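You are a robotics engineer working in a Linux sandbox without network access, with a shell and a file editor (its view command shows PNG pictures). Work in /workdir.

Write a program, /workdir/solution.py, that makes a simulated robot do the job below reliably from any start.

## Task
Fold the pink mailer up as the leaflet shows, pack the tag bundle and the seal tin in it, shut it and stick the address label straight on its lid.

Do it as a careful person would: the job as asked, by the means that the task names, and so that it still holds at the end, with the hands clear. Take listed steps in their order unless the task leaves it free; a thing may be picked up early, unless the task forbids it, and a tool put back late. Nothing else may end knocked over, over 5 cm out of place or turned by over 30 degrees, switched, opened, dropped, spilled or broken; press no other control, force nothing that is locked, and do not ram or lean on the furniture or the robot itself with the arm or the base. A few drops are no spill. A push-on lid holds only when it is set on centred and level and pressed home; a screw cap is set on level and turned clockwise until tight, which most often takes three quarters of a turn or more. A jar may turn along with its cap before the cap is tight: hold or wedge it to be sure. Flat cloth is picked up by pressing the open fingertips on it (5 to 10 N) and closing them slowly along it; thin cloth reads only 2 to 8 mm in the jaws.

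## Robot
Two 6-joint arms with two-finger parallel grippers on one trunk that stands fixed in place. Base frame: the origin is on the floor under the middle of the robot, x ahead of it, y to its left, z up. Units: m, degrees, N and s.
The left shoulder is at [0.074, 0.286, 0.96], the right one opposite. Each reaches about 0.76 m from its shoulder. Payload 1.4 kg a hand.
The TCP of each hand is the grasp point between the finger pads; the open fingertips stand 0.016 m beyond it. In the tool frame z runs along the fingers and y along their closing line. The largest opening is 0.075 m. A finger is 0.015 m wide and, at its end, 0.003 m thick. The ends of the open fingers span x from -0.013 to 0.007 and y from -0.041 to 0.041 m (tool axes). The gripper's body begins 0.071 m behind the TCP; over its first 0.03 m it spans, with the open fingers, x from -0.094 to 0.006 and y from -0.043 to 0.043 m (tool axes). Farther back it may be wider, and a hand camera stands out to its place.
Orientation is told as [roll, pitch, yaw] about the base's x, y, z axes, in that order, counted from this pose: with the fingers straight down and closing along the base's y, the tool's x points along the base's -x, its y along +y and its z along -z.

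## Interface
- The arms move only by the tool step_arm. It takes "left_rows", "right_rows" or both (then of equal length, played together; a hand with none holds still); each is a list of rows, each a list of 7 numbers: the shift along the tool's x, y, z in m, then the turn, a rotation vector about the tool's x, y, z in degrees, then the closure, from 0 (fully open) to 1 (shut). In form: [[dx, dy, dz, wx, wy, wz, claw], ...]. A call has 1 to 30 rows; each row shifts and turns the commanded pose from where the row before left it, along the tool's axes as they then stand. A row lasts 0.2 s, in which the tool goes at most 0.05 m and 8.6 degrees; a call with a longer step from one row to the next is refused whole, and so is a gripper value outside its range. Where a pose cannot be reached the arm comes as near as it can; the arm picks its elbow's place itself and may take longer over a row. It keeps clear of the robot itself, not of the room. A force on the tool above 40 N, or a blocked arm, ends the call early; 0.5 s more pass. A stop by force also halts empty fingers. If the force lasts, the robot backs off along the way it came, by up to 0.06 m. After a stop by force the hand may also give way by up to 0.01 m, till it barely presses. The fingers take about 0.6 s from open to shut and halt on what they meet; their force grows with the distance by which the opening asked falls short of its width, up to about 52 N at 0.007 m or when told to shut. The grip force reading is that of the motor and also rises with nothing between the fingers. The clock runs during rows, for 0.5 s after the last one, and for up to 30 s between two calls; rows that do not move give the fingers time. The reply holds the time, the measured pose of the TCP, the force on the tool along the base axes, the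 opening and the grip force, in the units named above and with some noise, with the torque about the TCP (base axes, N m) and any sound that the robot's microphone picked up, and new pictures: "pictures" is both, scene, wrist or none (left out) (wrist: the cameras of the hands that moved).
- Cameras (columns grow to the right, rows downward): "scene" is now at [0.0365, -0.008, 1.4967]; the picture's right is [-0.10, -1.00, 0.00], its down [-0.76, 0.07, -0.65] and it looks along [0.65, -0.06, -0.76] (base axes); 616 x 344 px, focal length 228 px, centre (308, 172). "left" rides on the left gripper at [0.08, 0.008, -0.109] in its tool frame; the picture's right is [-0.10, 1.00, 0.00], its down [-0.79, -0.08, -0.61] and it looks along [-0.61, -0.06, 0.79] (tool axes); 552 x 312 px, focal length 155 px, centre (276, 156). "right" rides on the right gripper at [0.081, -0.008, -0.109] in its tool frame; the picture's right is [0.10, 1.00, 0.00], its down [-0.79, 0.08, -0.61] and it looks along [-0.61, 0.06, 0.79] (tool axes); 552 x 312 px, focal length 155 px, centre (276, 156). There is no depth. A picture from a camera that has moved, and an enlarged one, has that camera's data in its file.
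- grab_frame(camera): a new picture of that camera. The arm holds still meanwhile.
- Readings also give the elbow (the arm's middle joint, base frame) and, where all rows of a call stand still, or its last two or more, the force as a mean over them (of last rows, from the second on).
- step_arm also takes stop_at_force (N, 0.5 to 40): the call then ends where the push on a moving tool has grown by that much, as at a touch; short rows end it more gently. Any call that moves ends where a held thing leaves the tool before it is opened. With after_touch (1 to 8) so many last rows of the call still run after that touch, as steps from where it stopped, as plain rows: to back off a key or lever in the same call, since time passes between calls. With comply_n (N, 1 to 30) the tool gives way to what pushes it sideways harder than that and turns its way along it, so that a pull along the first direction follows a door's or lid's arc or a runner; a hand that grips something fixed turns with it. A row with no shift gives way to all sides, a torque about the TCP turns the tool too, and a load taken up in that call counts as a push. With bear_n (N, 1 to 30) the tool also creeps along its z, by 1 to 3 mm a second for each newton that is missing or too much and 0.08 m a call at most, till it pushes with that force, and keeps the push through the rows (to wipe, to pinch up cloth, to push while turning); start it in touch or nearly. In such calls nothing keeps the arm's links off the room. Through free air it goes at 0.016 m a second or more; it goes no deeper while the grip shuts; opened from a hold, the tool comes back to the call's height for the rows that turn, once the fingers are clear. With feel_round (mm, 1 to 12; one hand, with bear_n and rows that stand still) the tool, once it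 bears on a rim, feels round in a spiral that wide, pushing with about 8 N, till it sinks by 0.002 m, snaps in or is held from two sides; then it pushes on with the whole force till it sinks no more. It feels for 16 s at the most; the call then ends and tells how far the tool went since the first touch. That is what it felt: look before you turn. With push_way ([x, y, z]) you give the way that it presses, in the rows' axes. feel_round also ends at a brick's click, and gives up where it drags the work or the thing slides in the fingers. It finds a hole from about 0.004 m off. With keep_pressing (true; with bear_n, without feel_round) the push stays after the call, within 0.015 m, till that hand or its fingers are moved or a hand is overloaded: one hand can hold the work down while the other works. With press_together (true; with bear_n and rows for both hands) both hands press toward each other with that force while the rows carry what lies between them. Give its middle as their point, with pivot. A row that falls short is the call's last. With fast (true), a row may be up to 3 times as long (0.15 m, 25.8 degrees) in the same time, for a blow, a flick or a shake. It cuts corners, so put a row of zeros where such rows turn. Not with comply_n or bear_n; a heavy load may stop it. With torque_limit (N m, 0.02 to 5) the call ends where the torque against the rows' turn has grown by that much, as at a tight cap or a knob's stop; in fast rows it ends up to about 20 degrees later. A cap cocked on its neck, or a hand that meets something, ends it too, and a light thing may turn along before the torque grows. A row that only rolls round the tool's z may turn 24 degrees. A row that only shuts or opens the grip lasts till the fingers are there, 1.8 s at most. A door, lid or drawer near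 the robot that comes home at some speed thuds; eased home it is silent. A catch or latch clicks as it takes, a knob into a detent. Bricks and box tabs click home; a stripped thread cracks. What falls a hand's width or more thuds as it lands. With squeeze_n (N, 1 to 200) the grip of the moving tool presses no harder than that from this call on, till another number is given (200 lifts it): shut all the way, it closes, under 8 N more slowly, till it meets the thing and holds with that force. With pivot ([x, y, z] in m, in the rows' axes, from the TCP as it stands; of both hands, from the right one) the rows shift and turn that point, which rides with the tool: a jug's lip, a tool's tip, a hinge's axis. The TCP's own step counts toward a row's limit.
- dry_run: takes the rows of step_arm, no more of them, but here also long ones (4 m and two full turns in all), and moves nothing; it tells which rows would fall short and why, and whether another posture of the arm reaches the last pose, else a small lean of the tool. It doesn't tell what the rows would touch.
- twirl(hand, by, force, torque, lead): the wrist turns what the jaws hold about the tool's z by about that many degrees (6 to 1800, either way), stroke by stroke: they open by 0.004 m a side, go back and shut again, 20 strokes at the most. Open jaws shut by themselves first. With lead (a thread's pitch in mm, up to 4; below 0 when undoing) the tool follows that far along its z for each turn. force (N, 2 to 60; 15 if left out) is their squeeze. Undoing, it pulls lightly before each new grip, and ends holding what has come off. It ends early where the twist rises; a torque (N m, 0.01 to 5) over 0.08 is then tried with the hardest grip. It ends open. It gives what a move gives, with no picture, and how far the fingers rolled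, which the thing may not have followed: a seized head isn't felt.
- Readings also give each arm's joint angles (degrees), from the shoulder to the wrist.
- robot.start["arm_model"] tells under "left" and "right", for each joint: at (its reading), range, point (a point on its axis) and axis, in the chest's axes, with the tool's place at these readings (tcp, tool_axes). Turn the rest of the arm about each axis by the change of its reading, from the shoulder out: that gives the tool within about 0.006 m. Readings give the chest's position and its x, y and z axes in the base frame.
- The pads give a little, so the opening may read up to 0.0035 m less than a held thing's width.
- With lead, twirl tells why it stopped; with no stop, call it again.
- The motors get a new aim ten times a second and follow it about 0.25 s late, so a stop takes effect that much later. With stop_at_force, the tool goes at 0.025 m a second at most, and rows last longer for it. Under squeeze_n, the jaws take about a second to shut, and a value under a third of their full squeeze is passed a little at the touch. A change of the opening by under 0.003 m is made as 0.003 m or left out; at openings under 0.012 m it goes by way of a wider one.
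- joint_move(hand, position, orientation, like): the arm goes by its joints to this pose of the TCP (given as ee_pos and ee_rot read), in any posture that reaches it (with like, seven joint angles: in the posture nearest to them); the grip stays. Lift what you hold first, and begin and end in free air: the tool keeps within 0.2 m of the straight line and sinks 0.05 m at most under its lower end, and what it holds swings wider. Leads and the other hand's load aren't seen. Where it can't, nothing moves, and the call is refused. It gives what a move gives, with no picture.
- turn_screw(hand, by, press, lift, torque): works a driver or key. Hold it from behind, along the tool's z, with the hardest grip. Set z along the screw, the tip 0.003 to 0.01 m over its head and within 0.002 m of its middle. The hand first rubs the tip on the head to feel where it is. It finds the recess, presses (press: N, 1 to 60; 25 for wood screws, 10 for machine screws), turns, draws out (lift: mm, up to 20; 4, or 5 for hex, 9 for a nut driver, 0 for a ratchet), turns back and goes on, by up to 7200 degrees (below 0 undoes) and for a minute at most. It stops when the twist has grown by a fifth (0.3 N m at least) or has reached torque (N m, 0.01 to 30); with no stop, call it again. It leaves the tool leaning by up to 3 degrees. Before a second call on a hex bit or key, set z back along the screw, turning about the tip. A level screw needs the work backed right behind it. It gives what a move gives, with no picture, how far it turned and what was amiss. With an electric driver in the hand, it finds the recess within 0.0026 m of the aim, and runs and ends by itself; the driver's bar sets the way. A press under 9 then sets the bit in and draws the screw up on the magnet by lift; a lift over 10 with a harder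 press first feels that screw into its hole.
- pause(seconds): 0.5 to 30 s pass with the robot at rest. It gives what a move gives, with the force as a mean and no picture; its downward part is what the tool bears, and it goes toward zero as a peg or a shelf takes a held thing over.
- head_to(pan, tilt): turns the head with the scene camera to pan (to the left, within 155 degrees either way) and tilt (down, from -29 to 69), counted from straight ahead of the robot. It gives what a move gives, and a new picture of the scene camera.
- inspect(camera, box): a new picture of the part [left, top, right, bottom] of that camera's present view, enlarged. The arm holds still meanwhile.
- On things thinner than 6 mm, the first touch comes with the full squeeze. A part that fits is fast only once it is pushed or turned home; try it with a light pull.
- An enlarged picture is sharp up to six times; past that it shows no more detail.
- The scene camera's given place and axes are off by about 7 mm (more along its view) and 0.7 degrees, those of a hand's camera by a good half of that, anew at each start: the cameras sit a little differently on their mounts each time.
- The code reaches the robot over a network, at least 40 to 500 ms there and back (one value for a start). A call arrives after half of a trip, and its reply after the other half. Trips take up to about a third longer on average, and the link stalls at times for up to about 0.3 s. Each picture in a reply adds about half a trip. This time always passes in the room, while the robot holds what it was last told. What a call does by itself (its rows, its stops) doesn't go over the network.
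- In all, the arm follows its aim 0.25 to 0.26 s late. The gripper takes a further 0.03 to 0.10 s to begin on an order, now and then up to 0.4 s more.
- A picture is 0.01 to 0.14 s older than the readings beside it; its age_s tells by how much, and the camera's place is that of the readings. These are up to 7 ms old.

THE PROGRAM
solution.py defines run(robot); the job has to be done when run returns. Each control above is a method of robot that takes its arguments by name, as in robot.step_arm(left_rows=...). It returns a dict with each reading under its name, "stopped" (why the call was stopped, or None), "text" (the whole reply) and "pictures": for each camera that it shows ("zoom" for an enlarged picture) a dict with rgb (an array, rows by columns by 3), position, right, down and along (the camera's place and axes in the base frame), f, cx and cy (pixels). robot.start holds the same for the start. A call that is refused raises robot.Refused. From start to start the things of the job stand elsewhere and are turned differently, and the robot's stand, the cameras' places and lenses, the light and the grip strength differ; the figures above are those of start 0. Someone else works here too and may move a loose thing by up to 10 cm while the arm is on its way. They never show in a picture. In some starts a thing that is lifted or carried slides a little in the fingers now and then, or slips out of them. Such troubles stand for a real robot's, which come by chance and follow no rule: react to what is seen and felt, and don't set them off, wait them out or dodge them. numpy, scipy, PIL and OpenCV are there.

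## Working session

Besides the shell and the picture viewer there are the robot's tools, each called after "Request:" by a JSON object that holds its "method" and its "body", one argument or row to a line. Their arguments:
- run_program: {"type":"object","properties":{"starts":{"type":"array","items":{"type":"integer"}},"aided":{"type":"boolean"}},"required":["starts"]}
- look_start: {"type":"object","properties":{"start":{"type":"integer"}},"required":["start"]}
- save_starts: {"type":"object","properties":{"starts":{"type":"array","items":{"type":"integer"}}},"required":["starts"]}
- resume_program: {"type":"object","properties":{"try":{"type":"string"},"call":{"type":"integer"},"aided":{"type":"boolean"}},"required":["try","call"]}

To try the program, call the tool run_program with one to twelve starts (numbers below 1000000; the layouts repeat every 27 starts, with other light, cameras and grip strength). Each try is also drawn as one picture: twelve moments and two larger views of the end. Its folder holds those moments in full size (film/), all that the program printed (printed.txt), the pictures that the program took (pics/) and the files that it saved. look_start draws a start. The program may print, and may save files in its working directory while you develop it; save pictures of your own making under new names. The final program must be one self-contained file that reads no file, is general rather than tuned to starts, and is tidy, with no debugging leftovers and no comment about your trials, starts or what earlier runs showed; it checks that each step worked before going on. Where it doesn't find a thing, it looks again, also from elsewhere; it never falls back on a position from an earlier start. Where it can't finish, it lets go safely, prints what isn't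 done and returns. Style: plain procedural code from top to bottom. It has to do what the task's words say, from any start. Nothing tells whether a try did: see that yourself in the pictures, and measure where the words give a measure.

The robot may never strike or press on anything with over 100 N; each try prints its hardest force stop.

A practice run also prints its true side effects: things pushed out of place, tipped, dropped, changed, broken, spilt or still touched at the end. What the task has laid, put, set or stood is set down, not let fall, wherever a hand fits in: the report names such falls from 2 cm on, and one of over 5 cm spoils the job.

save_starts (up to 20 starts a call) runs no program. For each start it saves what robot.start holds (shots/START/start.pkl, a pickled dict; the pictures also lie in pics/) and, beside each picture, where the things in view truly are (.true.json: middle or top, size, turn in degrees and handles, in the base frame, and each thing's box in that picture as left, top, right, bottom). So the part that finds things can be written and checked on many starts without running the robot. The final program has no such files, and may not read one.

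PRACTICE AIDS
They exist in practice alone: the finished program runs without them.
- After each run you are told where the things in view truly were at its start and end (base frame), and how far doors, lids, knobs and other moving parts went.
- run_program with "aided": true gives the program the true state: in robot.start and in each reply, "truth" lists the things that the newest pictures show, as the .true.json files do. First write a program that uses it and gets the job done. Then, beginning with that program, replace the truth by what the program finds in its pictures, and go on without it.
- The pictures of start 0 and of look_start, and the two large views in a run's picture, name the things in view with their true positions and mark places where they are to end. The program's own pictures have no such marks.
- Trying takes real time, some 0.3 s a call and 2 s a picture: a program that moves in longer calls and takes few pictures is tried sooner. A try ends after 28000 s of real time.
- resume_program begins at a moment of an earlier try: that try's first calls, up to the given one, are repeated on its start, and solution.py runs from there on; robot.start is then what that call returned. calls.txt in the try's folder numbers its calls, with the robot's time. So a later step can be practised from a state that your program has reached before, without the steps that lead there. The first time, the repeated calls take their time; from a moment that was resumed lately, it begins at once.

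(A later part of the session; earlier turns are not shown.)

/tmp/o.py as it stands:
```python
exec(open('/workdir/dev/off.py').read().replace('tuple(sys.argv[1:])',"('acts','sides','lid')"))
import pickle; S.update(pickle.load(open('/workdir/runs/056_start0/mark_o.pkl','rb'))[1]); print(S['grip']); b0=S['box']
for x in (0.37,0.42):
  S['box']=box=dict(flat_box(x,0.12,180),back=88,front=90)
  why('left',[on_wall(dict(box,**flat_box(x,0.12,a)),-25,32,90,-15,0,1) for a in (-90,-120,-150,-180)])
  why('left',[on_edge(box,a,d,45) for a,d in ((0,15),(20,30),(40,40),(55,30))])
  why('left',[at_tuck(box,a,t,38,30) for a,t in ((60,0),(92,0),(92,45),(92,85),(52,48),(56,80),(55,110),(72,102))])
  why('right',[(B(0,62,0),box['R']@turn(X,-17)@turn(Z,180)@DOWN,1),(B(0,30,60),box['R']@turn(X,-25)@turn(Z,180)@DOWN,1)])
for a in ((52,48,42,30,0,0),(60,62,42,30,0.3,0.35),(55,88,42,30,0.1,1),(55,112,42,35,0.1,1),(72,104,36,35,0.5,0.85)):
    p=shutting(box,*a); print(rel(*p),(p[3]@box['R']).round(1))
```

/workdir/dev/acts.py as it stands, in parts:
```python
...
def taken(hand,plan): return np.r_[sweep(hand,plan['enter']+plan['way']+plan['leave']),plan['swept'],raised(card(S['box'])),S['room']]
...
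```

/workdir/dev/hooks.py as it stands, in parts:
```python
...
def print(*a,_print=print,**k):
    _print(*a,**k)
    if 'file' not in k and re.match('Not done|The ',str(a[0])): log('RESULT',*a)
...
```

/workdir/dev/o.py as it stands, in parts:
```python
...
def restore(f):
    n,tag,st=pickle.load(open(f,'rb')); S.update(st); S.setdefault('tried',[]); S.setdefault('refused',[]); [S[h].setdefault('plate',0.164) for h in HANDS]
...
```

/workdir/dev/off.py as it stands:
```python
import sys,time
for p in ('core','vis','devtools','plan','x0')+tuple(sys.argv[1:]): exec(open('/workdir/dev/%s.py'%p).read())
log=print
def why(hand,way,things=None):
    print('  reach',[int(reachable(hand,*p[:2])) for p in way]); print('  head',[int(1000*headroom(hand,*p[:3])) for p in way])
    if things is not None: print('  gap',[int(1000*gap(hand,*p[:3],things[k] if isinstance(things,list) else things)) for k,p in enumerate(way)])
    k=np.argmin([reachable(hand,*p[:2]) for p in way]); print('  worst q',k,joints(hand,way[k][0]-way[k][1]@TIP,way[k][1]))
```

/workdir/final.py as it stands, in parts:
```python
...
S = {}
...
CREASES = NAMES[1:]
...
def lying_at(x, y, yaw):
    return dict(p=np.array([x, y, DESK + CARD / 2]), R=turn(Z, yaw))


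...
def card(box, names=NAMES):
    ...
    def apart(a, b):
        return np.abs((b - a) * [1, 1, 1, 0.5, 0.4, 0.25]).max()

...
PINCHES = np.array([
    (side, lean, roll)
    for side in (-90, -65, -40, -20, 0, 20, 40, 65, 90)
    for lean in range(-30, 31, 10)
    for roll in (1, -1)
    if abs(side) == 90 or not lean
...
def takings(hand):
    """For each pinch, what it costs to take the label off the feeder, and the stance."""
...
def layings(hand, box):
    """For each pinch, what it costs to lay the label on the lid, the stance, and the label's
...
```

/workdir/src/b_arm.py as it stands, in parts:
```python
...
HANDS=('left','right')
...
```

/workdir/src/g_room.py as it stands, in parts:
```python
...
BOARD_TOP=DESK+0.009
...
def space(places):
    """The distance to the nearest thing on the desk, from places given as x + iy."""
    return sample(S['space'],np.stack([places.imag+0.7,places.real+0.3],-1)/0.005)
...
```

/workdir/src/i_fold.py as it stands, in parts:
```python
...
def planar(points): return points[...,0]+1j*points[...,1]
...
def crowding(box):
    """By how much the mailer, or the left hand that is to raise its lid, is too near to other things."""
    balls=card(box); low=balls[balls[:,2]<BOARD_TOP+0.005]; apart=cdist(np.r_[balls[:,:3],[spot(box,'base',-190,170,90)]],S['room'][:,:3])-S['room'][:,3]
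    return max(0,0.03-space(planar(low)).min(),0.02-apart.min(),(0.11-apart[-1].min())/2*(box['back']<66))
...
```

```bash
cd /workdir; cat src/g_room.py | sed -n 55,112p; python3 dev/mont.py 2 1 runs/105_start141/v606*look.jpg runs/105_start141/v*room.jpg 2>/dev/null; ls runs/105_start141/ | grep 'room\|mark'
```

```text
    for j in range(wood.shape[1]):
        i=np.argmax(np.convolve(wood[:,j],np.ones(15)/15,'valid')>0.8)
        if i>10 and pink[i-10:i+5,j].mean()<0.2 and wood[i-10:i-4,j].max()<0.3: found.append(points[i+8,j]-X*0.002*(wood[i-6:i+9,j].sum()-0.5))
    if len(found)<12: raise RuntimeError('found no edge of the desk')
    found=np.array(found); pairs=np.random.default_rng(0).integers(len(found),size=(200,2))
    normals=[unit(np.cross(found[max(pair)]-found[min(pair)],Z)) for pair in pairs if pair[0]!=pair[1]]; starts=[found[a] for a,b in pairs if a!=b]
    on_line=max((np.abs((found-start)@normal)<0.003 for normal,start in zip(normals,starts)),key=np.sum)
    slope,at=np.polyfit(found[on_line,1],found[on_line,0],1); normal=unit([1,-slope,0])
    # A dark moulding carries the top on beyond the veneer.
    return normal,normal[0]*at-0.057
def inside_edge(points): return points@S['edge'][0]-S['edge'][1]
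def on_board(points,margin=0.):
    local=(points-S['label']['p'])@S['label']['R']
    return (np.abs(local[...,0])<0.087-margin)&(np.abs(local[...,1]+0.045)<0.162-margin)
def map_desk(cam):
    """Note how much room each place on the desk has, and where things stand in the hands' way."""
    points=grid((0.4,0),0.7,0.005,DESK); label=S['label']
    bare=(overhead(cam,cam['wood'],points)>0.4)|(overhead(cam,cv2.dilate(silhouette(frames(S['box']),cam),np.ones((7,7))),points)>0.1)|(inside_edge(points)<0.2)
    clutter=cv2.morphologyEx((~bare).astype('u1'),cv2.MORPH_OPEN,np.ones((4,4)))>0
    # The board's things hide the desk behind them, but nothing stands there.
    shade=np.zeros(cam['pink'].shape,'u1'); corners=placed(label,np.r_[block((-90,90),(-210,120),(-84,-55)),block((-65,65),(-45,105),[0])])
    cv2.fillConvexPoly(shade,cv2.convexHull(project(cam,corners).astype('i4')),1); clutter&=overhead(cam,cv2.dilate(shade,np.ones((5,5))),points)<0.1
    S['space']=distance_transform_edt(~(clutter|on_board(points)))*0.005
    rim=points[(np.abs(distance_transform_edt(clutter)-3)<0.5)&(np.abs(points[...,1])<0.62)&(points[...,0]<0.82)]; rim=rim[np.unique(np.round(rim/0.035),axis=0,return_index=True)[1]]
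    S['fixed']=np.concatenate([thick(rim+Z*z+X*0.2*z,0.02) for z in (0.02,0.07,0.12,0.17,0.22)])
    place_feeder(label)
def space(places):
    """The distance to the nearest thing on the desk, from places given as x + iy."""
    return sample(S['space'],np.stack([places.imag+0.7,places.real+0.3],-1)/0.005)
def snapshot(centre=None,half=0.):
    """A picture of the head camera: all of it, or enlarged to what lies within half of centre."""
    if centre is None: picture=S['robot'].grab_frame(camera='scene')['pictures']['scene']
    else: picture=enlarged(centre,half)
    cam=shifted(camera(picture),*S['head flaw'])
    return prepared(dict(cam,robot=robot_in(cam)))
def robot_in(cam):
    """A generous mask of where the arms and their mounting plate show in a picture."""
    mask=np.zeros(cam['rgb'].shape[:2],'u1'); cv2.fillConvexPoly(mask,project(cam,block((60,160),(-450,450),[865])[[0,1,3,2]]).astype('i4'),1)
    for hand in HANDS:
        balls=shape(hand,*where(hand),S[hand]['claw']); sizes=cam['f']*(balls[:,3]*1.4+0.016)/np.maximum((balls[:,:3]-cam['p'])@cam['R'][:,2],0.1)
        for (u,v),size in zip(np.clip(project(cam,balls[:,:3]),-9999,9999),sizes): cv2.circle(mask,(int(u),int(v)),int(size),1,-1)
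    return mask
def enlarged(centre,half):
    cam=S['head']; height,width=cam['rgb'].shape[:2]; tall=np.clip(cam['f']*half/((centre-cam['p'])@cam['R'][:,2]),height/12,height/2); size=np.array([tall*width/height,tall])
    middle=np.clip(project(cam,centre),size,[width,height]-size)
    return S['robot'].inspect(camera='scene',box=[int(v) for v in (*(middle-size),*(middle+size))])['pictures']['zoom']
def middle_of(box,cam):
    """Where to point the head camera, and how widely, to see all of the mailer."""
    points=card(box)[:,:3]; uv=project(cam,points); low,high=uv.min(0),uv.max(0); depth=(box['p']-cam['p'])@cam['R'][:,2]
    return cam['p']+depth*cam['R']@[*((low+high)/2-cam['centre'])/cam['f'],1],max((high-low)*[0.56,1])/2*depth/cam['f']+0.045
def find_mailer(box,cam,swing=180):
    """Where on the desk a mailer in this state lies, turned by swing at most, from a wide picture."""
    points=grid((0.42,0.05),0.5,0.005,DESK); pink=cv2.morphologyEx((overhead(cam,cam['pink'],points)>0.5).astype('u1'),cv2.MORPH_OPEN,np.ones((5,5)))
    count,patches,sizes,_=cv2.connectedComponentsWithStats(pink)
    if count<2: raise RuntimeError('cannot see the mailer')
    centre=points[patches==1+sizes[1:,cv2.CC_STAT_AREA].argmax()].mean(0); box=dict(box,p=box['p']*Z+centre*[1,1,0])
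    options=[refined(state,cam,[0.03,0.03,8,0.01]+[0.01]*len(CREASES),(6,4,3))[0] for state in best_places(box,cam,0.16,range(-swing,swing,5))[:6]]
    return max(options,key=lambda state:likeness(state,cam))
mark_back.pkl
mark_bleft.pkl
mark_bright.pkl
mark_curl.pkl
mark_fleft.pkl
mark_fright.pkl
mark_front.pkl
mark_half.pkl
mark_label.pkl
mark_lean.pkl
mark_lid.pkl
mark_over.pkl
mark_press.pkl
mark_sea.pkl
mark_sleft.pkl
mark_sright.pkl
mark_tag.pkl
mark_wleft.pkl
mark_wright.pkl
v075_002_room.jpg
v156_006_room.jpg
```

View /tmp/m.png

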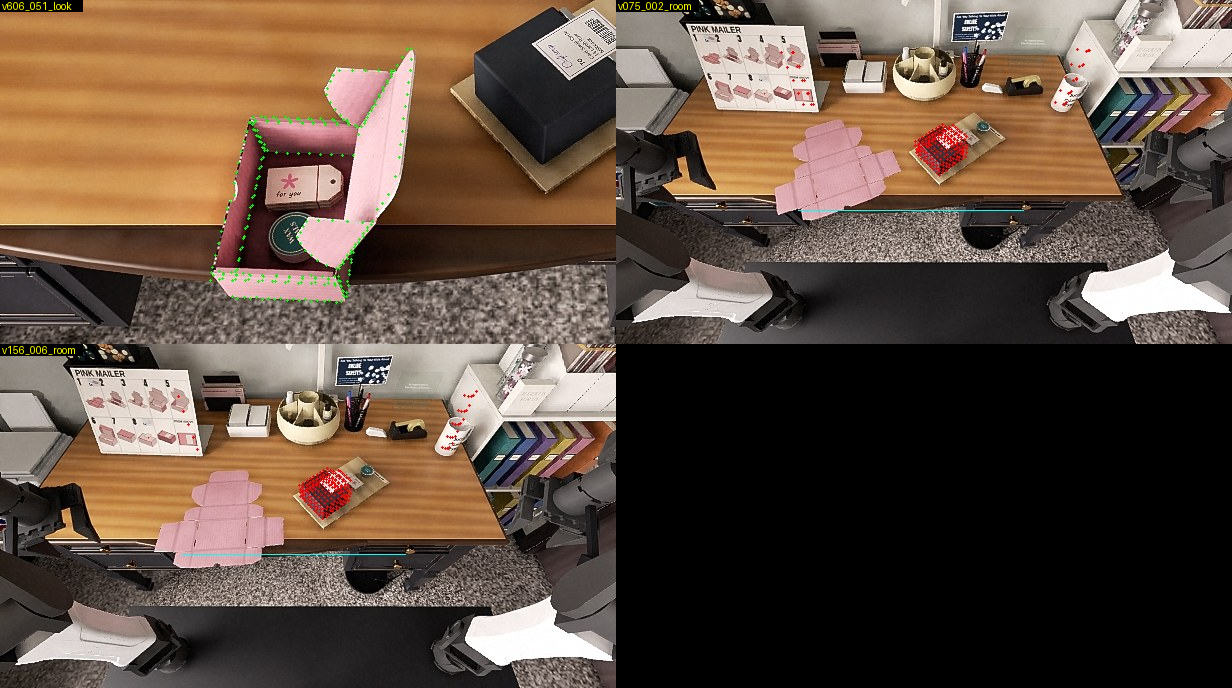

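```bash
cd /workdir; cat > /tmp/t1.py <<'P'
exec(open('/workdir/dev/o.py').read())
restore('/workdir/runs/105_start141/mark_lid.pkl')
b=S['box']; print({n:round(b[n]) for n in CREASES})
for y in np.arange(0.09,0.23,0.02):
    st=dict(b,**lying_at(0.42,y,176)); balls=card(st); low=balls[balls[:,2]<BOARD_TOP+0.005]; apart=cdist(balls[:,:3],S['room'][:,:3])-S['room'][:,3]
    i,j=np.unravel_index(apart.argmin(),apart.shape)
    print(round(y,2),crowding(st),space(planar(low)).min(),apart.min(),balls[i],S['room'][j])
print(S['edge'],S['label']['p'])
P
python3 /tmp/t1.py; sed -n 1,54p src/g_room.py
```

```text
{'front': 88, 'back': 88, 'lid': -22, 'tuck': 0, 'right front ear': 90, 'right back ear': 90, 'right wall': 84, 'right rim': 88, 'right lining': 88, 'right wing': 93, 'left front ear': 90, 'left back ear': 90, 'left wall': 89, 'left rim': 92, 'left lining': 88, 'left wing': 93}
0.09 0.013040666488468267 0.032400198748446116 0.03979835665206482 [0.493 0.01  0.846 0.001] [ 0.517 -0.022  0.834  0.002]
0.11 0.01296010945207642 0.04841060654980973 0.05552079480510936 [0.492 0.028 0.85  0.001] [ 0.53  -0.013  0.834  0.002]
0.13 0.014222105801580344 0.06422916418265304 0.07051041329757854 [0.492 0.045 0.857 0.001] [ 0.53  -0.013  0.834  0.002]
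0.15 0.01390744253499105 0.08012045223440789 0.08584168072659751 [0.492 0.063 0.861 0.001] [ 0.542 -0.004  0.834  0.002]
0.17 0.00824209181829677 0.09618235232842587 0.1014065129513069 [0.492 0.079 0.869 0.001] [0.554 0.004 0.834 0.002]
0.19 0 0.11200437689134726 0.1165938059959233 [0.492 0.098 0.872 0.001] [0.554 0.004 0.834 0.002]
0.21 0 0.12899200653704676 0.131922882290952 [0.492 0.114 0.88  0.001] [0.566 0.013 0.834 0.002]
0.23 0 0.14672767104367557 0.14751130953271427 [0.491 0.133 0.883 0.001] [0.566 0.013 0.834 0.002]
(array([ 0.999, -0.033,  0.   ]), np.float64(0.3515630211207736)) [ 0.576 -0.104  0.834]
#= Finding the things on the desk
BOARD_TOP=DESK+0.009
FEEDER_TOP=BOARD_TOP+0.075
def rectangle(left,right,near,far): return np.array([(left,near),(right,near),(right,far),(left,far)])/1000
def disc(radius): return np.array([turn(Z,a)[:2,0] for a in range(0,360,15)])*radius/1000
def grid(centre,half,cell,z):
    steps=np.arange(-round(half/cell),round(half/cell)+1)*cell
    return np.dstack(np.broadcast_arrays(centre[0]+steps[:,None],centre[1]+steps,z))
def overhead(cam,image,points):
    """What an image of this camera shows at a grid of points."""
    uv=project(cam,points).astype('f4'); fine=np.linalg.norm(uv[len(uv)//2,1+len(uv)//2]-uv[len(uv)//2,len(uv)//2])
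    return cv2.remap(blur(image.astype('f4'),max(0.3,fine/2.5)),uv,None,cv2.INTER_LINEAR)
def stencil(outline,hole,yaw,cell,size):
    """A kernel that averages over an outline, without its hole."""
    mask=np.zeros((2*size+1,2*size+1),'u1')
    for corners,value in ((outline,255),(hole,0)):
        if corners is not None: cv2.fillPoly(mask,[np.round(((corners@turn(Z,yaw)[:2,:2].T/cell*(1-0.5*cell/np.abs(corners).max())+size)[:,::-1])*16).astype('i4')],value,cv2.LINE_AA,4)
    return (mask/mask.sum()).astype('f4')
def colours(cam):
    """Maps of the parts of a picture that have each colour, whatever the light."""
    red,blue,light=tints(cam['rgb']); wood=cam['wood']>0.5
    warmth,usual=(np.percentile((red-blue)[wood],70),np.median(light[wood])) if wood.mean()>0.03 else (0.38,115)
    cool,light,teal=warmth-red+blue,light/usual,ramp(-red,0.02,0.14)*ramp(-blue,-0.16,-0.08)
    white=ramp(cool,0.2,0.34)*ramp(light,0.8,1.25)*(1-cam['pink']); cream=ramp(cool,0.19,0.3)*ramp(light,0.6,1)*(1-cam['pink'])*(1-teal)
    pale=ramp(-red-blue,-0.14,-0.09)*ramp(red,-0.06,0)*ramp(cool,0.04,0.12)*ramp(light,0.4,0.7)
    return dict(white=white,cream=cream,pale=pale,dark=ramp(-light,-0.85,-0.6),teal=teal,star=cam['pink']*ramp(blur(cream,4),0.1,0.25))
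# Each thing's symmetry, and its looks from above as (colour, weight, outline, hole).
LOOKS={'label':(360,[('white',1,rectangle(-30,30,-42.5,42.5),None),('white',-0.6,rectangle(-38,38,-50,50),rectangle(-30,30,-42.5,42.5)),('dark',0.7,rectangle(-58,58,-16,98),rectangle(-32,32,-44,44))]),
'tag bundle':(180,[('cream',1,rectangle(-38,38,-21,21),None),('cream',-1,rectangle(-46,46,-29,29),rectangle(-38,38,-21,21)),('star',2.2,rectangle(-18,18,-10,10),None),('star',-2.2,rectangle(-34,34,-19,19),rectangle(-20,20,-12,12))]),
'seal tin':(1,[('teal',2.2,disc(21),None),('teal',-2.2,disc(32),disc(23))])}
LOOKS['stuck label']=(180,[(colour,1.3*np.sign(weight),*area) for colour,weight,*area in LOOKS['label'][1][:2]])
LOOKS['packed tag bundle']=(180,[('pale',1.3*weight,*area) for _,weight,*area in LOOKS['tag bundle'][1][:2]])
def search(name,cam,centre,half,cell,yaws):
    layers=LOOKS[name][1]; size=int(max(np.linalg.norm(layer[2],axis=1).max() for layer in layers)/cell)+2; points=grid(centre,half+size*cell,cell,centre[2])
    maps=colours(cam); views={colour:overhead(cam,maps[colour],points) for colour,*_ in layers}; points=points[size:-size,size:-size]; options=[]
    for yaw in yaws:
        score=sum(weight*cv2.matchTemplate(views[colour],stencil(outline,hole,yaw,cell,size),cv2.TM_CCORR) for colour,weight,outline,hole in layers)
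        score=blur(score,0.002/cell); options.append((-score.max(),dict(p=points.reshape(-1,3)[score.argmax()],R=turn(Z,yaw),score=score.max())))
    return cheapest(options)[1]
def locate(name,cam,centre,half):
    """The place near centre that looks most like this thing, with a score near 1 if it is there."""
    symmetry=LOOKS[name][0]; rough=search(name,cam,centre,half,0.003,range(0,symmetry,10))
    return search(name,cam,rough['p'],0.008,0.001,heading(rough['R'])+np.arange(-9,10,1.5)*(symmetry>1) if symmetry>1 else [0])
def placed(thing,points): return thing['p']+points@thing['R'].T
def block(xs,ys,zs): return np.array([(x,y,z) for x in xs for y in ys for z in zs],float)/1000
def place_feeder(label):
    """Note the feeder, which stands under the label's inner end, and the label's sticky free end."""
    sides=np.linspace(-60,60,9); points=block(sides,sides+41,(0,-20,-40,-60)); shell=(np.abs(points[:,:2]-[0,0.041]).max(1)>0.059)|(points[:,2]==0)
    end=np.r_[block(range(-36,37,12),[-26],[0]),block(range(-30,31,10),[-42],[0])]
    S.update(label=label,feeder=thick(placed(label,points[shell]),0.002),sticky=placed(label,end)); S['room']=np.r_[S['fixed'],S['feeder'],thick(S['sticky'],0.003)]
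def front_edge(cam):
    """The desk's front edge, as its inward normal and that normal's product with its points."""
    light=tints(cam['rgb'])[2]; top=cam['wood']*ramp(light/np.median(light[cam['wood']>0.5]),0.55,0.75)
    points=grid((0.45,0),0.45,0.002,DESK)[50:250,50::3]; wood,pink=overhead(cam,top,points),overhead(cam,cam['pink'],points); found=[]
```

```bash
cd /workdir; cat > /tmp/t2.py <<'P'
exec(open('/workdir/dev/o.py').read())
import re
for d in sorted(glob.glob('/workdir/runs/10[345]_start*/')):
    if not os.path.exists(d+'mark_label.pkl'): continue
    restore(d+'mark_label.pkl'); taken={h:takings(h) for h in HANDS}; L={h:layings(h,S['box']) for h in HANDS}; s=''
    for side in (-90,-65,-40,-20,0,20,40,65,90):
        c=[(taken[h][k][0]+L[h][k][0],taken[h][k][0],h[0]) for h in HANDS for k in range(len(PINCHES)) if PINCHES[k][0]==side]; m=min(c); t=min(x[1] for x in c)
        s+=' %d:%s/%s'%(side,'%.0f%s'%(m[0],m[2]) if m[0]<99 else '-','%.0f'%t if t<99 else '-')
    print(d[18:-1],s,re.findall(r'pinch (\w+ \[.*?\])',open(d+'log.txt').read())[-1:])
P
python3 /tmp/t2.py
```

```text
start108  -90:-/- -65:-/- -40:-/- -20:-/- 0:-/33 20:1l/0 40:3l/0 65:9l/1 90:4r/1 ['right [-20   0   1]']
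start109  -90:17r/1 -65:14r/1 -40:3r/1 -20:68r/67 0:-/- 20:-/- 40:-/- 65:-/- 90:-/- ['right [-40   0   1]']
start110  -90:57r/2 -65:85r/80 -40:-/- -20:-/- 0:-/- 20:-/- 40:-/- 65:-/- 90:26r/19 ['right [-90   0   1]']
start111  -90:-/- -65:-/- -40:64l/61 -20:9l/0 0:1l/0 20:1l/0 40:3l/0 65:44l/3 90:9r/5 ['left [ 0  0 -1]']
start112  -90:-/3 -65:-/- -40:-/- -20:-/- 0:-/- 20:-/- 40:-/- 65:-/- 90:46l/19 ['right [-90 -10   1]']
start113  -90:13r/2 -65:5r/1 -40:1r/0 -20:61r/60 0:-/- 20:-/- 40:-/- 65:-/- 90:-/- ['right [-40   0   1]']
start115  -90:-/- -65:-/- -40:-/- -20:43l/21 0:1l/0 20:1l/0 40:3l/0 65:10l/1 90:6r/2 ['left [ 0  0 -1]']
start116  -90:-/- -65:-/- -40:-/- -20:84l/56 0:1l/0 20:1l/0 40:3l/0 65:9l/1 90:6r/2 ['left [ 0  0 -1]']
start117  -90:23r/1 -65:17r/1 -40:3r/1 -20:65r/64 0:-/- 20:-/- 40:-/- 65:-/- 90:-/- ['right [-40   0   1]']
start121  -90:9r/1 -65:13r/1 -40:3r/0 -20:13r/12 0:-/- 20:-/- 40:-/- 65:-/- 90:-/- ['right [-40   0   1]']
start123  -90:39r/1 -65:27r/1 -40:43r/39 -20:69r/68 0:-/- 20:-/- 40:-/- 65:-/- 90:-/64 ['right [-65   0   1]']
start124  -90:-/- -65:-/- -40:-/- -20:-/- 0:-/99 20:52r/17 40:18l/0 65:9l/1 90:5r/1 ['right [90  0 -1]']
start125  -90:9r/2 -65:13r/1 -40:3r/0 -20:1r/0 0:33r/33 20:-/- 40:-/- 65:-/- 90:-/- ['right [-20   0   1]']
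start127  -90:6l/2 -65:9r/1 -40:1r/0 -20:1r/0 0:-/- 20:-/- 40:-/- 65:-/- 90:-/- ['right [-20   0   1]']
start128  -90:52r/1 -65:17r/1 -40:25r/22 -20:49r/48 0:-/- 20:-/- 40:-/- 65:-/- 90:69r/21 ['right [-65   0   1]']
start133  -90:-/- -65:-/- -40:-/- -20:44l/20 0:8r/0 20:1l/0 40:3l/0 65:10l/1 90:10r/3 ['left [20  0 -1]']
start141  -90:12r/1 -65:7r/1 -40:72r/70 -20:-/- 0:-/- 20:-/- 40:-/- 65:-/- 90:-/- ['right [-65   0   1]']
start145  -90:8l/3 -65:4l/1 -40:3l/0 -20:1r/0 0:1l/0 20:1r/1 40:77r/1 65:-/7 90:77r/4 ['left [ 0  0 -1]']
start146  -90:-/- -65:-/- -40:-/- -20:-/- 0:-/- 20:-/- 40:74l/29 65:62l/1 90:4r/1 ['right [90  0 -1]']
start147  -90:28r/2 -65:11r/1 -40:3r/0 -20:5r/5 0:45r/42 20:-/73 40:-/- 65:-/- 90:-/- ['right [-40   0   1]']
start149  -90:6l/1 -65:4l/1 -40:3l/0 -20:1r/0 0:1r/0 20:1r/0 40:63r/0 65:-/9 90:-/4 ['right [20  0  1]']
start153  -90:9r/2 -65:13r/1 -40:3r/0 -20:1r/0 0:2r/1 20:-/- 40:-/- 65:-/- 90:-/- ['right [-20   0   1]']
start157  -90:9r/1 -65:15r/1 -40:5r/0 -20:-/- 0:-/- 20:-/- 40:-/- 65:-/- 90:-/- ['right [-40   0   1]']
```

```bash
cd /workdir; cat runs/105_start146/printed.txt | tail -12; grep -n -B6 -A8 'stopped: stopped.*\(force\|blocked\)' runs/105_start146/log.txt | cut -c1-220; grep -B4 -A4 'stopped: stopped.*\(force\|blocked\)' runs/105_start153/log.txt | cut -c1-260
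```

```text
While trying to pack the seal tin: the arms were stopped: stopped in row 2 (right hand): the force on the tool passed its limit at 40 N (the readings are from after the stop); the commanded pose is now the measured one.
While trying to stick the label on: the arms were stopped: stopped in row 2 (left hand): the arm was blocked (hand on something outside); the commanded pose is now the measured one.
The mailer is folded, packed, shut and labelled.
197-[512] !! reach right [ 0.716 -0.109  0.785] -3.0950425420718464 0.04440885241045489
198-[514] !! reach right [ 0.716 -0.109  0.762] -2.1835175174381938 0.02140885241045487
199-[514] !! reach right [ 0.716 -0.109  0.762] -2.1835175174381938 0.02140885241045487
200-[514] !! reach right [ 0.716 -0.109  0.762] -2.1835175174381938 0.02140885241045487
201-[514] !! reach right [ 0.716 -0.109  0.762] -2.1835175174381938 0.02140885241045487
202-[514] !! reach right [ 0.716 -0.109  0.762] -2.1835175174381938 0.02140885241045487
203:[515]   stopped: stopped in row 2 (right hand): the force on the tool passed its limit at 40 N (the reading
204-[515] STOP []
205:[515] SNAG pack the seal tin : the arms were stopped: stopped in row 2 (right hand): the force on the tool passed its limit at 40 N (the readings are from after the stop); the commanded pose is now the measured one
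206-[519] !! reach right [ 0.713 -0.111  0.776] -2.857460492645214 0.037731217167917275
207-[520] !! reach right [ 0.713 -0.111  0.776] -2.857460492645214 0.037731217167917275
208-[525]   look (404 149 -89 t0) 0.66 T(411 152 751 -89 t0)  lid -9 LG 18
209-[526]   sight seal tin [307.  52. 767.] 0 0.00 (array([ 712., -103.,  767.]), -178.0, 0)
210-[526] == pack the seal tin
211-[527]   sight tag bundle [399. 183. 766.] 10 0.94 (array([401., 184., 761.]), -168.0, 0)
212-[528]   sight address label [ 701. -237.  834.] 180 1.49 (array([ 709., -234.,  834.]), -179.0, 0)
213-[532]   sight address label [ 695. -217.  834.] -2 0.24 (array([ 709., -234.,  834.]), -179.0, 0)
--
306-[736]   LABEL held [ 21.  17. 109.] yaw -2.0 tilt 38 [0.839, 0.88]
307-[737]     lay right lag [ 2  1 -6] push 0.0
308-[738]   LABEL laid [17. -1. 62.] yaw -1.0 tilt 2 [0.806, 0.819]
309-[743]     hold left lag [-2  2  3] push 6.0
310-[745]   ~ANGLES [[17.9, 30.6, 0.0, 106.9, 36.3, 73.3, 67.3], [76.0, 51.1, 0.0, 71.9, 31.9, 142.3, -25.7]] [0.0, 0.0099] other arm
311-[745] SHORT row 16: the arm would meet the other arm; short by 0.003 m and 0.0 deg
312:[746]   stopped: stopped in row 2 (left hand): the arm was blocked (hand on something outside); the command
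313-[746] STOP []
314:[746] SNAG stick the label on : the arms were stopped: stopped in row 2 (left hand): the arm was blocked (hand on something outside); the commanded pose is now the measured one
315-[754]   look (403 102 -179 t0) 0.77 T(409 105 751 -178 t0)  lid 92 tuck 88 RG 96/117 LG ?/102
316-[755]   sight address label [385. 105. 809.] 0 1.10 (array([391., 106., 808.]), -179.0, 2)
317-[755] #### press  t=1686 real=2671
318-[756]   sight address label [385. 105. 809.] 0 1.10 (array([391., 106., 808.]), -179.0, 2)
319-[756] press the label on cost 0.0
320-[770]   look (403 102 -179 t0) 0.76 T(409 106 751 -178 t0)  lid 91 tuck 88 RG 96/117 LG ?/102
321-[771]   sight address label [385. 104. 809.] 0 1.10 (array([391., 106., 808.]), -179.0, 2)
322-[771] askew 1.324650030999237
[337]   look (381 149 -82 t0) 0.80 T(383 153 751 -81 t0)  RFE 87/91 RBE 86/95 RW ?/45 LG 11
[347]   stopped: stopped in row 7 (right hand): the held thing left the tool; the commanded pose is now the
[348]   ~ANGLES [[17.9, 9.0, 0.0, 151.7, -16.7, 105.8, 22.3], [55.8, 46.8, 0.0, 87.4, 21.7, 111.0, 43.7]] [0.0058, 0.0288] other arm
[348] SHORT row 11: the arm would meet the other arm; short by 0.002 m and 3.0 deg
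[349]   stopped: stopped in row 3 (left hand): the arm was blocked (arm near the robot's body); the command
[349]   ~ANGLES [[18.0, 8.9, 0.0, 151.6, -17.2, 106.1, 22.4], [55.8, 47.1, 0.0, 86.5, 22.8, 111.4, 43.7]] [0.0058, 0.0288] robot's body
[349] STOP []
[349] SNAG close the right side : the arms were stopped: stopped in row 3 (left hand): the arm was blocked (arm near the robot's body); the commanded pose is now the measured one
[359] poor look 0.64 T(384 148 751 -82 t0)  RFE ?/104 RBE ?/105 RW ?/73 LG 11
[360]   look (382 145 -82 t0) 0.66 T(384 148 751 -82 t0)  RFE ?/104 RBE ?/105 RW ?/73 LG 11
[360] == close the right side
[360] close the right side cost 0.8
```

```bash
cd /workdir; grep -h 'blocked\|force' runs/105_start146/raw.txt runs/105_start153/raw.txt runs/105_start139/raw.txt | cut -c1-330; grep -B3 -A1 'blocked\|force' runs/105_start146/raw.txt | cut -c1-60; sed -n '/#### tag/,/#### sea/p' runs/105_start134/log.txt | grep -v 'address label\|poor' | cut -c1-150 | head -70
```

```text
[515] F [0, 16] step_arm ['stops so far: 1, the hardest at 40 N', 'stopped in row 2 (right hand): the force on the tool passed its limit at 40 N (the readings are from after the stop); the commanded pose is now the me']
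[746] F [1, 1] step_arm ['stops so far: 2, the hardest at 40 N', 'stopped in row 2 (left hand): the arm was blocked (hand on something outside); the commanded pose is now the measured one']
[349] F [1, 2] step_arm ['stops so far: 1', "stopped in row 3 (left hand): the arm was blocked (arm near the robot's body); the commanded pose is now the measured one"]
[252] F [0, 2] step_arm ['stops so far: 1', 'stopped in row 1 (right hand): the arm was blocked; the commanded pose is now the measured one']
[512] F [0, 15] step_arm []
[513] F [0, 2] step_arm []
[514] F [0, 27] step_arm []
[515] F [0, 16] step_arm ['stops so far: 1, the hardest at 4
[516] F [2, 2] step_arm ['stops so far: 1, the hardest at 40
--
[743] F [7, 3] step_arm ['stops so far: 1, the hardest at 40
[744] F [7, 3] step_arm ['stops so far: 1, the hardest at 40
[745] F [7, 2] step_arm ['stops so far: 1, the hardest at 40
[746] F [1, 1] step_arm ['stops so far: 2, the hardest at 40
[747] F [3, 1] step_arm ['stops so far: 2, the hardest at 40
[399] #### tag  t=969 real=1662
[400]   sight tag bundle [343.  91. 766.] 100 0.07 (array([ 648., -276.,  768.]), 87.0, 0)
[400] == pack the tag bundle
[404]   sight tag bundle [ 634. -278.  774.] 88 1.13 (array([ 648., -276.,  768.]), 87.0, 0)
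[404]   sight seal tin [ 709. -279.  776.] 0 1.84 (array([ 725., -280.,  767.]), 87.0, 0)
[404] direct 96.9
[404] relay 78.7
[404] shove 42.6 now 75.7
[409]   sight tag bundle [ 635. -279.  774.] 84 0.91 (array([ 648., -276.,  768.]), 87.0, 0)
[413] touch right -8
[413] land [ 0.817 -1.04   0.   ] [ 4.822  1.051 -0.   ]
[418]     shove right lag [-7  6 15] push 5.4
[423]   sight tag bundle [ 650. -322.  774.] 162 0.40 (array([ 650., -310.,  797.]), 178.0, 90)
[423]   sight tag bundle [ 650. -322.  774.] 162 0.40 (array([ 650., -310.,  797.]), 178.0, 90)
[423]   sight tag bundle [ 650. -322.  774.] 162 0.40 (array([ 650., -310.,  797.]), 178.0, 90)
[423]   sight tag bundle [ 650. -322.  774.] 162 0.40 (array([ 650., -310.,  797.]), 178.0, 90)
[423]   sight seal tin [ 712. -278.  776.] 0 1.84 (array([ 725., -280.,  767.]), 87.0, 0)
[427]   sight tag bundle [ 654. -308.  774.] 170 0.59 (array([ 650., -310.,  797.]), 178.0, 90)
[427]   sight tag bundle [ 654. -308.  774.] 170 0.59 (array([ 650., -310.,  797.]), 178.0, 90)
[427]   sight tag bundle [ 654. -308.  774.] 170 0.59 (array([ 650., -310.,  797.]), 178.0, 90)
[427]   sight tag bundle [ 654. -308.  774.] 170 0.59 (array([ 650., -310.,  797.]), 178.0, 90)
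[427]   sight seal tin [ 706. -279.  776.] 0 1.77 (array([ 725., -280.,  767.]), 87.0, 0)
[431]   sight tag bundle [ 641. -307.  774.] 28 0.63 (array([ 650., -310.,  797.]), 178.0, 90)
[431]   sight tag bundle [ 642. -307.  774.] 22 0.63 (array([ 650., -310.,  797.]), 178.0, 90)
[431]   sight tag bundle [ 641. -307.  774.] 28 0.63 (array([ 650., -310.,  797.]), 178.0, 90)
[431]   sight tag bundle [ 642. -307.  774.] 22 0.63 (array([ 650., -310.,  797.]), 178.0, 90)
[431]   sight seal tin [ 706. -282.  776.] 0 1.31 (array([ 725., -280.,  767.]), 87.0, 0)
[433]   sight tag bundle [ 830. -423.  765.] 82 0.60 (array([ 650., -310.,  797.]), 178.0, 90)
[434]   sight tag bundle [ 440. -207.  774.] 79 0.14 (array([ 650., -310.,  797.]), 178.0, 90)
[435]   sight tag bundle [205. 280. 765.] -2 0.39 (array([ 650., -310.,  797.]), 178.0, 90)
[435] SNAG pack the tag bundle : cannot find the tag bundle
[437]   look (384 149 -82 t0) 0.60 T(400 149 751 -82 t0)  lid -12 LG 12/16
[438]   sight tag bundle [343.  91. 766.] 100 0.07 (array([ 650., -310.,  797.]), 178.0, 90)
[438] == pack the tag bundle
[442]   sight tag bundle [ 650. -313.  774.] 142 0.40 (array([ 650., -310.,  797.]), 178.0, 90)
[442]   sight tag bundle [ 650. -313.  774.] 143 0.40 (array([ 650., -310.,  797.]), 178.0, 90)
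[442]   sight tag bundle [ 650. -313.  774.] 142 0.40 (array([ 650., -310.,  797.]), 178.0, 90)
[442]   sight tag bundle [ 651. -313.  774.] 142 0.40 (array([ 650., -310.,  797.]), 178.0, 90)
[442]   sight seal tin [ 709. -278.  776.] 0 1.84 (array([ 725., -280.,  767.]), 87.0, 0)
[446]   sight tag bundle [ 661. -327.  774.] 158 0.44 (array([ 650., -310.,  797.]), 178.0, 90)
[446]   sight tag bundle [ 661. -327.  774.] 158 0.44 (array([ 650., -310.,  797.]), 178.0, 90)
[446]   sight tag bundle [ 661. -327.  774.] 158 0.44 (array([ 650., -310.,  797.]), 178.0, 90)
[446]   sight tag bundle [ 661. -327.  774.] 158 0.44 (array([ 650., -310.,  797.]), 178.0, 90)
[446]   sight seal tin [ 709. -278.  776.] 0 1.80 (array([ 725., -280.,  767.]), 87.0, 0)
[449]   sight tag bundle [ 638. -305.  774.] 64 0.85 (array([ 650., -310.,  797.]), 178.0, 90)
[449]   sight seal tin [ 706. -284.  776.] 0 1.76 (array([ 725., -280.,  767.]), 87.0, 0)
[449] direct 74.8
[449] relay 55.3
[449] shove 12.1 now 52.0
[454]   sight tag bundle [ 688. -317.  774.] -6 0.55 (array([ 650., -310.,  797.]), 65.0, 89)
[458] touch right -25
[458] land [0. 0. 0.] [ 0. -0. -0.]
[463]     shove right lag [-29   7   7] push 5.2
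[467]   sight tag bundle [ 652. -313.  774.] 144 0.39 (array([ 650., -310.,  797.]), 178.0, 90)
[467]   sight tag bundle [ 652. -314.  774.] 144 0.39 (array([ 650., -310.,  797.]), 178.0, 90)
[467]   sight tag bundle [ 652. -313.  774.] 144 0.39 (array([ 650., -310.,  797.]), 178.0, 90)
[467]   sight tag bundle [ 652. -314.  774.] 144 0.39 (array([ 650., -310.,  797.]), 178.0, 90)
[467]   sight seal tin [ 710. -278.  776.] 0 1.83 (array([ 725., -281.,  767.]), 87.0, 0)
[471]   sight tag bundle [ 638. -304.  774.] 64 0.62 (array([ 650., -310.,  797.]), 178.0, 90)
[471]   sight tag bundle [ 638. -304.  774.] 64 0.62 (array([ 650., -310.,  797.]), 178.0, 90)
[471]   sight tag bundle [ 638. -304.  774.] 64 0.62 (array([ 650., -310.,  797.]), 178.0, 90)
[471]   sight tag bundle [ 638. -304.  774.] 64 0.62 (array([ 650., -310.,  797.]), 178.0, 90)
[471]   sight seal tin [ 707. -282.  776.] 0 1.53 (array([ 725., -281.,  767.]), 87.0, 0)
[475]   sight tag bundle [ 641. -307.  774.] 28 0.63 (array([ 650., -310.,  797.]), 178.0, 90)
[475]   sight tag bundle [ 641. -308.  774.] 28 0.63 (array([ 650., -310.,  797.]), 178.0, 90)
[475]   sight tag bundle [ 641. -307.  774.] 28 0.62 (array([ 650., -310.,  797.]), 178.0, 90)
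[475]   sight tag bundle [ 641. -308.  774.] 28 0.63 (array([ 650., -310.,  797.]), 178.0, 90)
[475]   sight seal tin [ 705. -283.  776.] 0 1.24 (array([ 725., -281.,  767.]), 87.0, 0)
[477]   sight tag bundle [ 830. -423.  765.] 82 0.60 (array([ 650., -310.,  797.]), 178.0, 90)
[478]   sight tag bundle [ 441. -206.  774.] 79 0.15 (array([ 650., -310.,  797.]), 178.0, 90)
```

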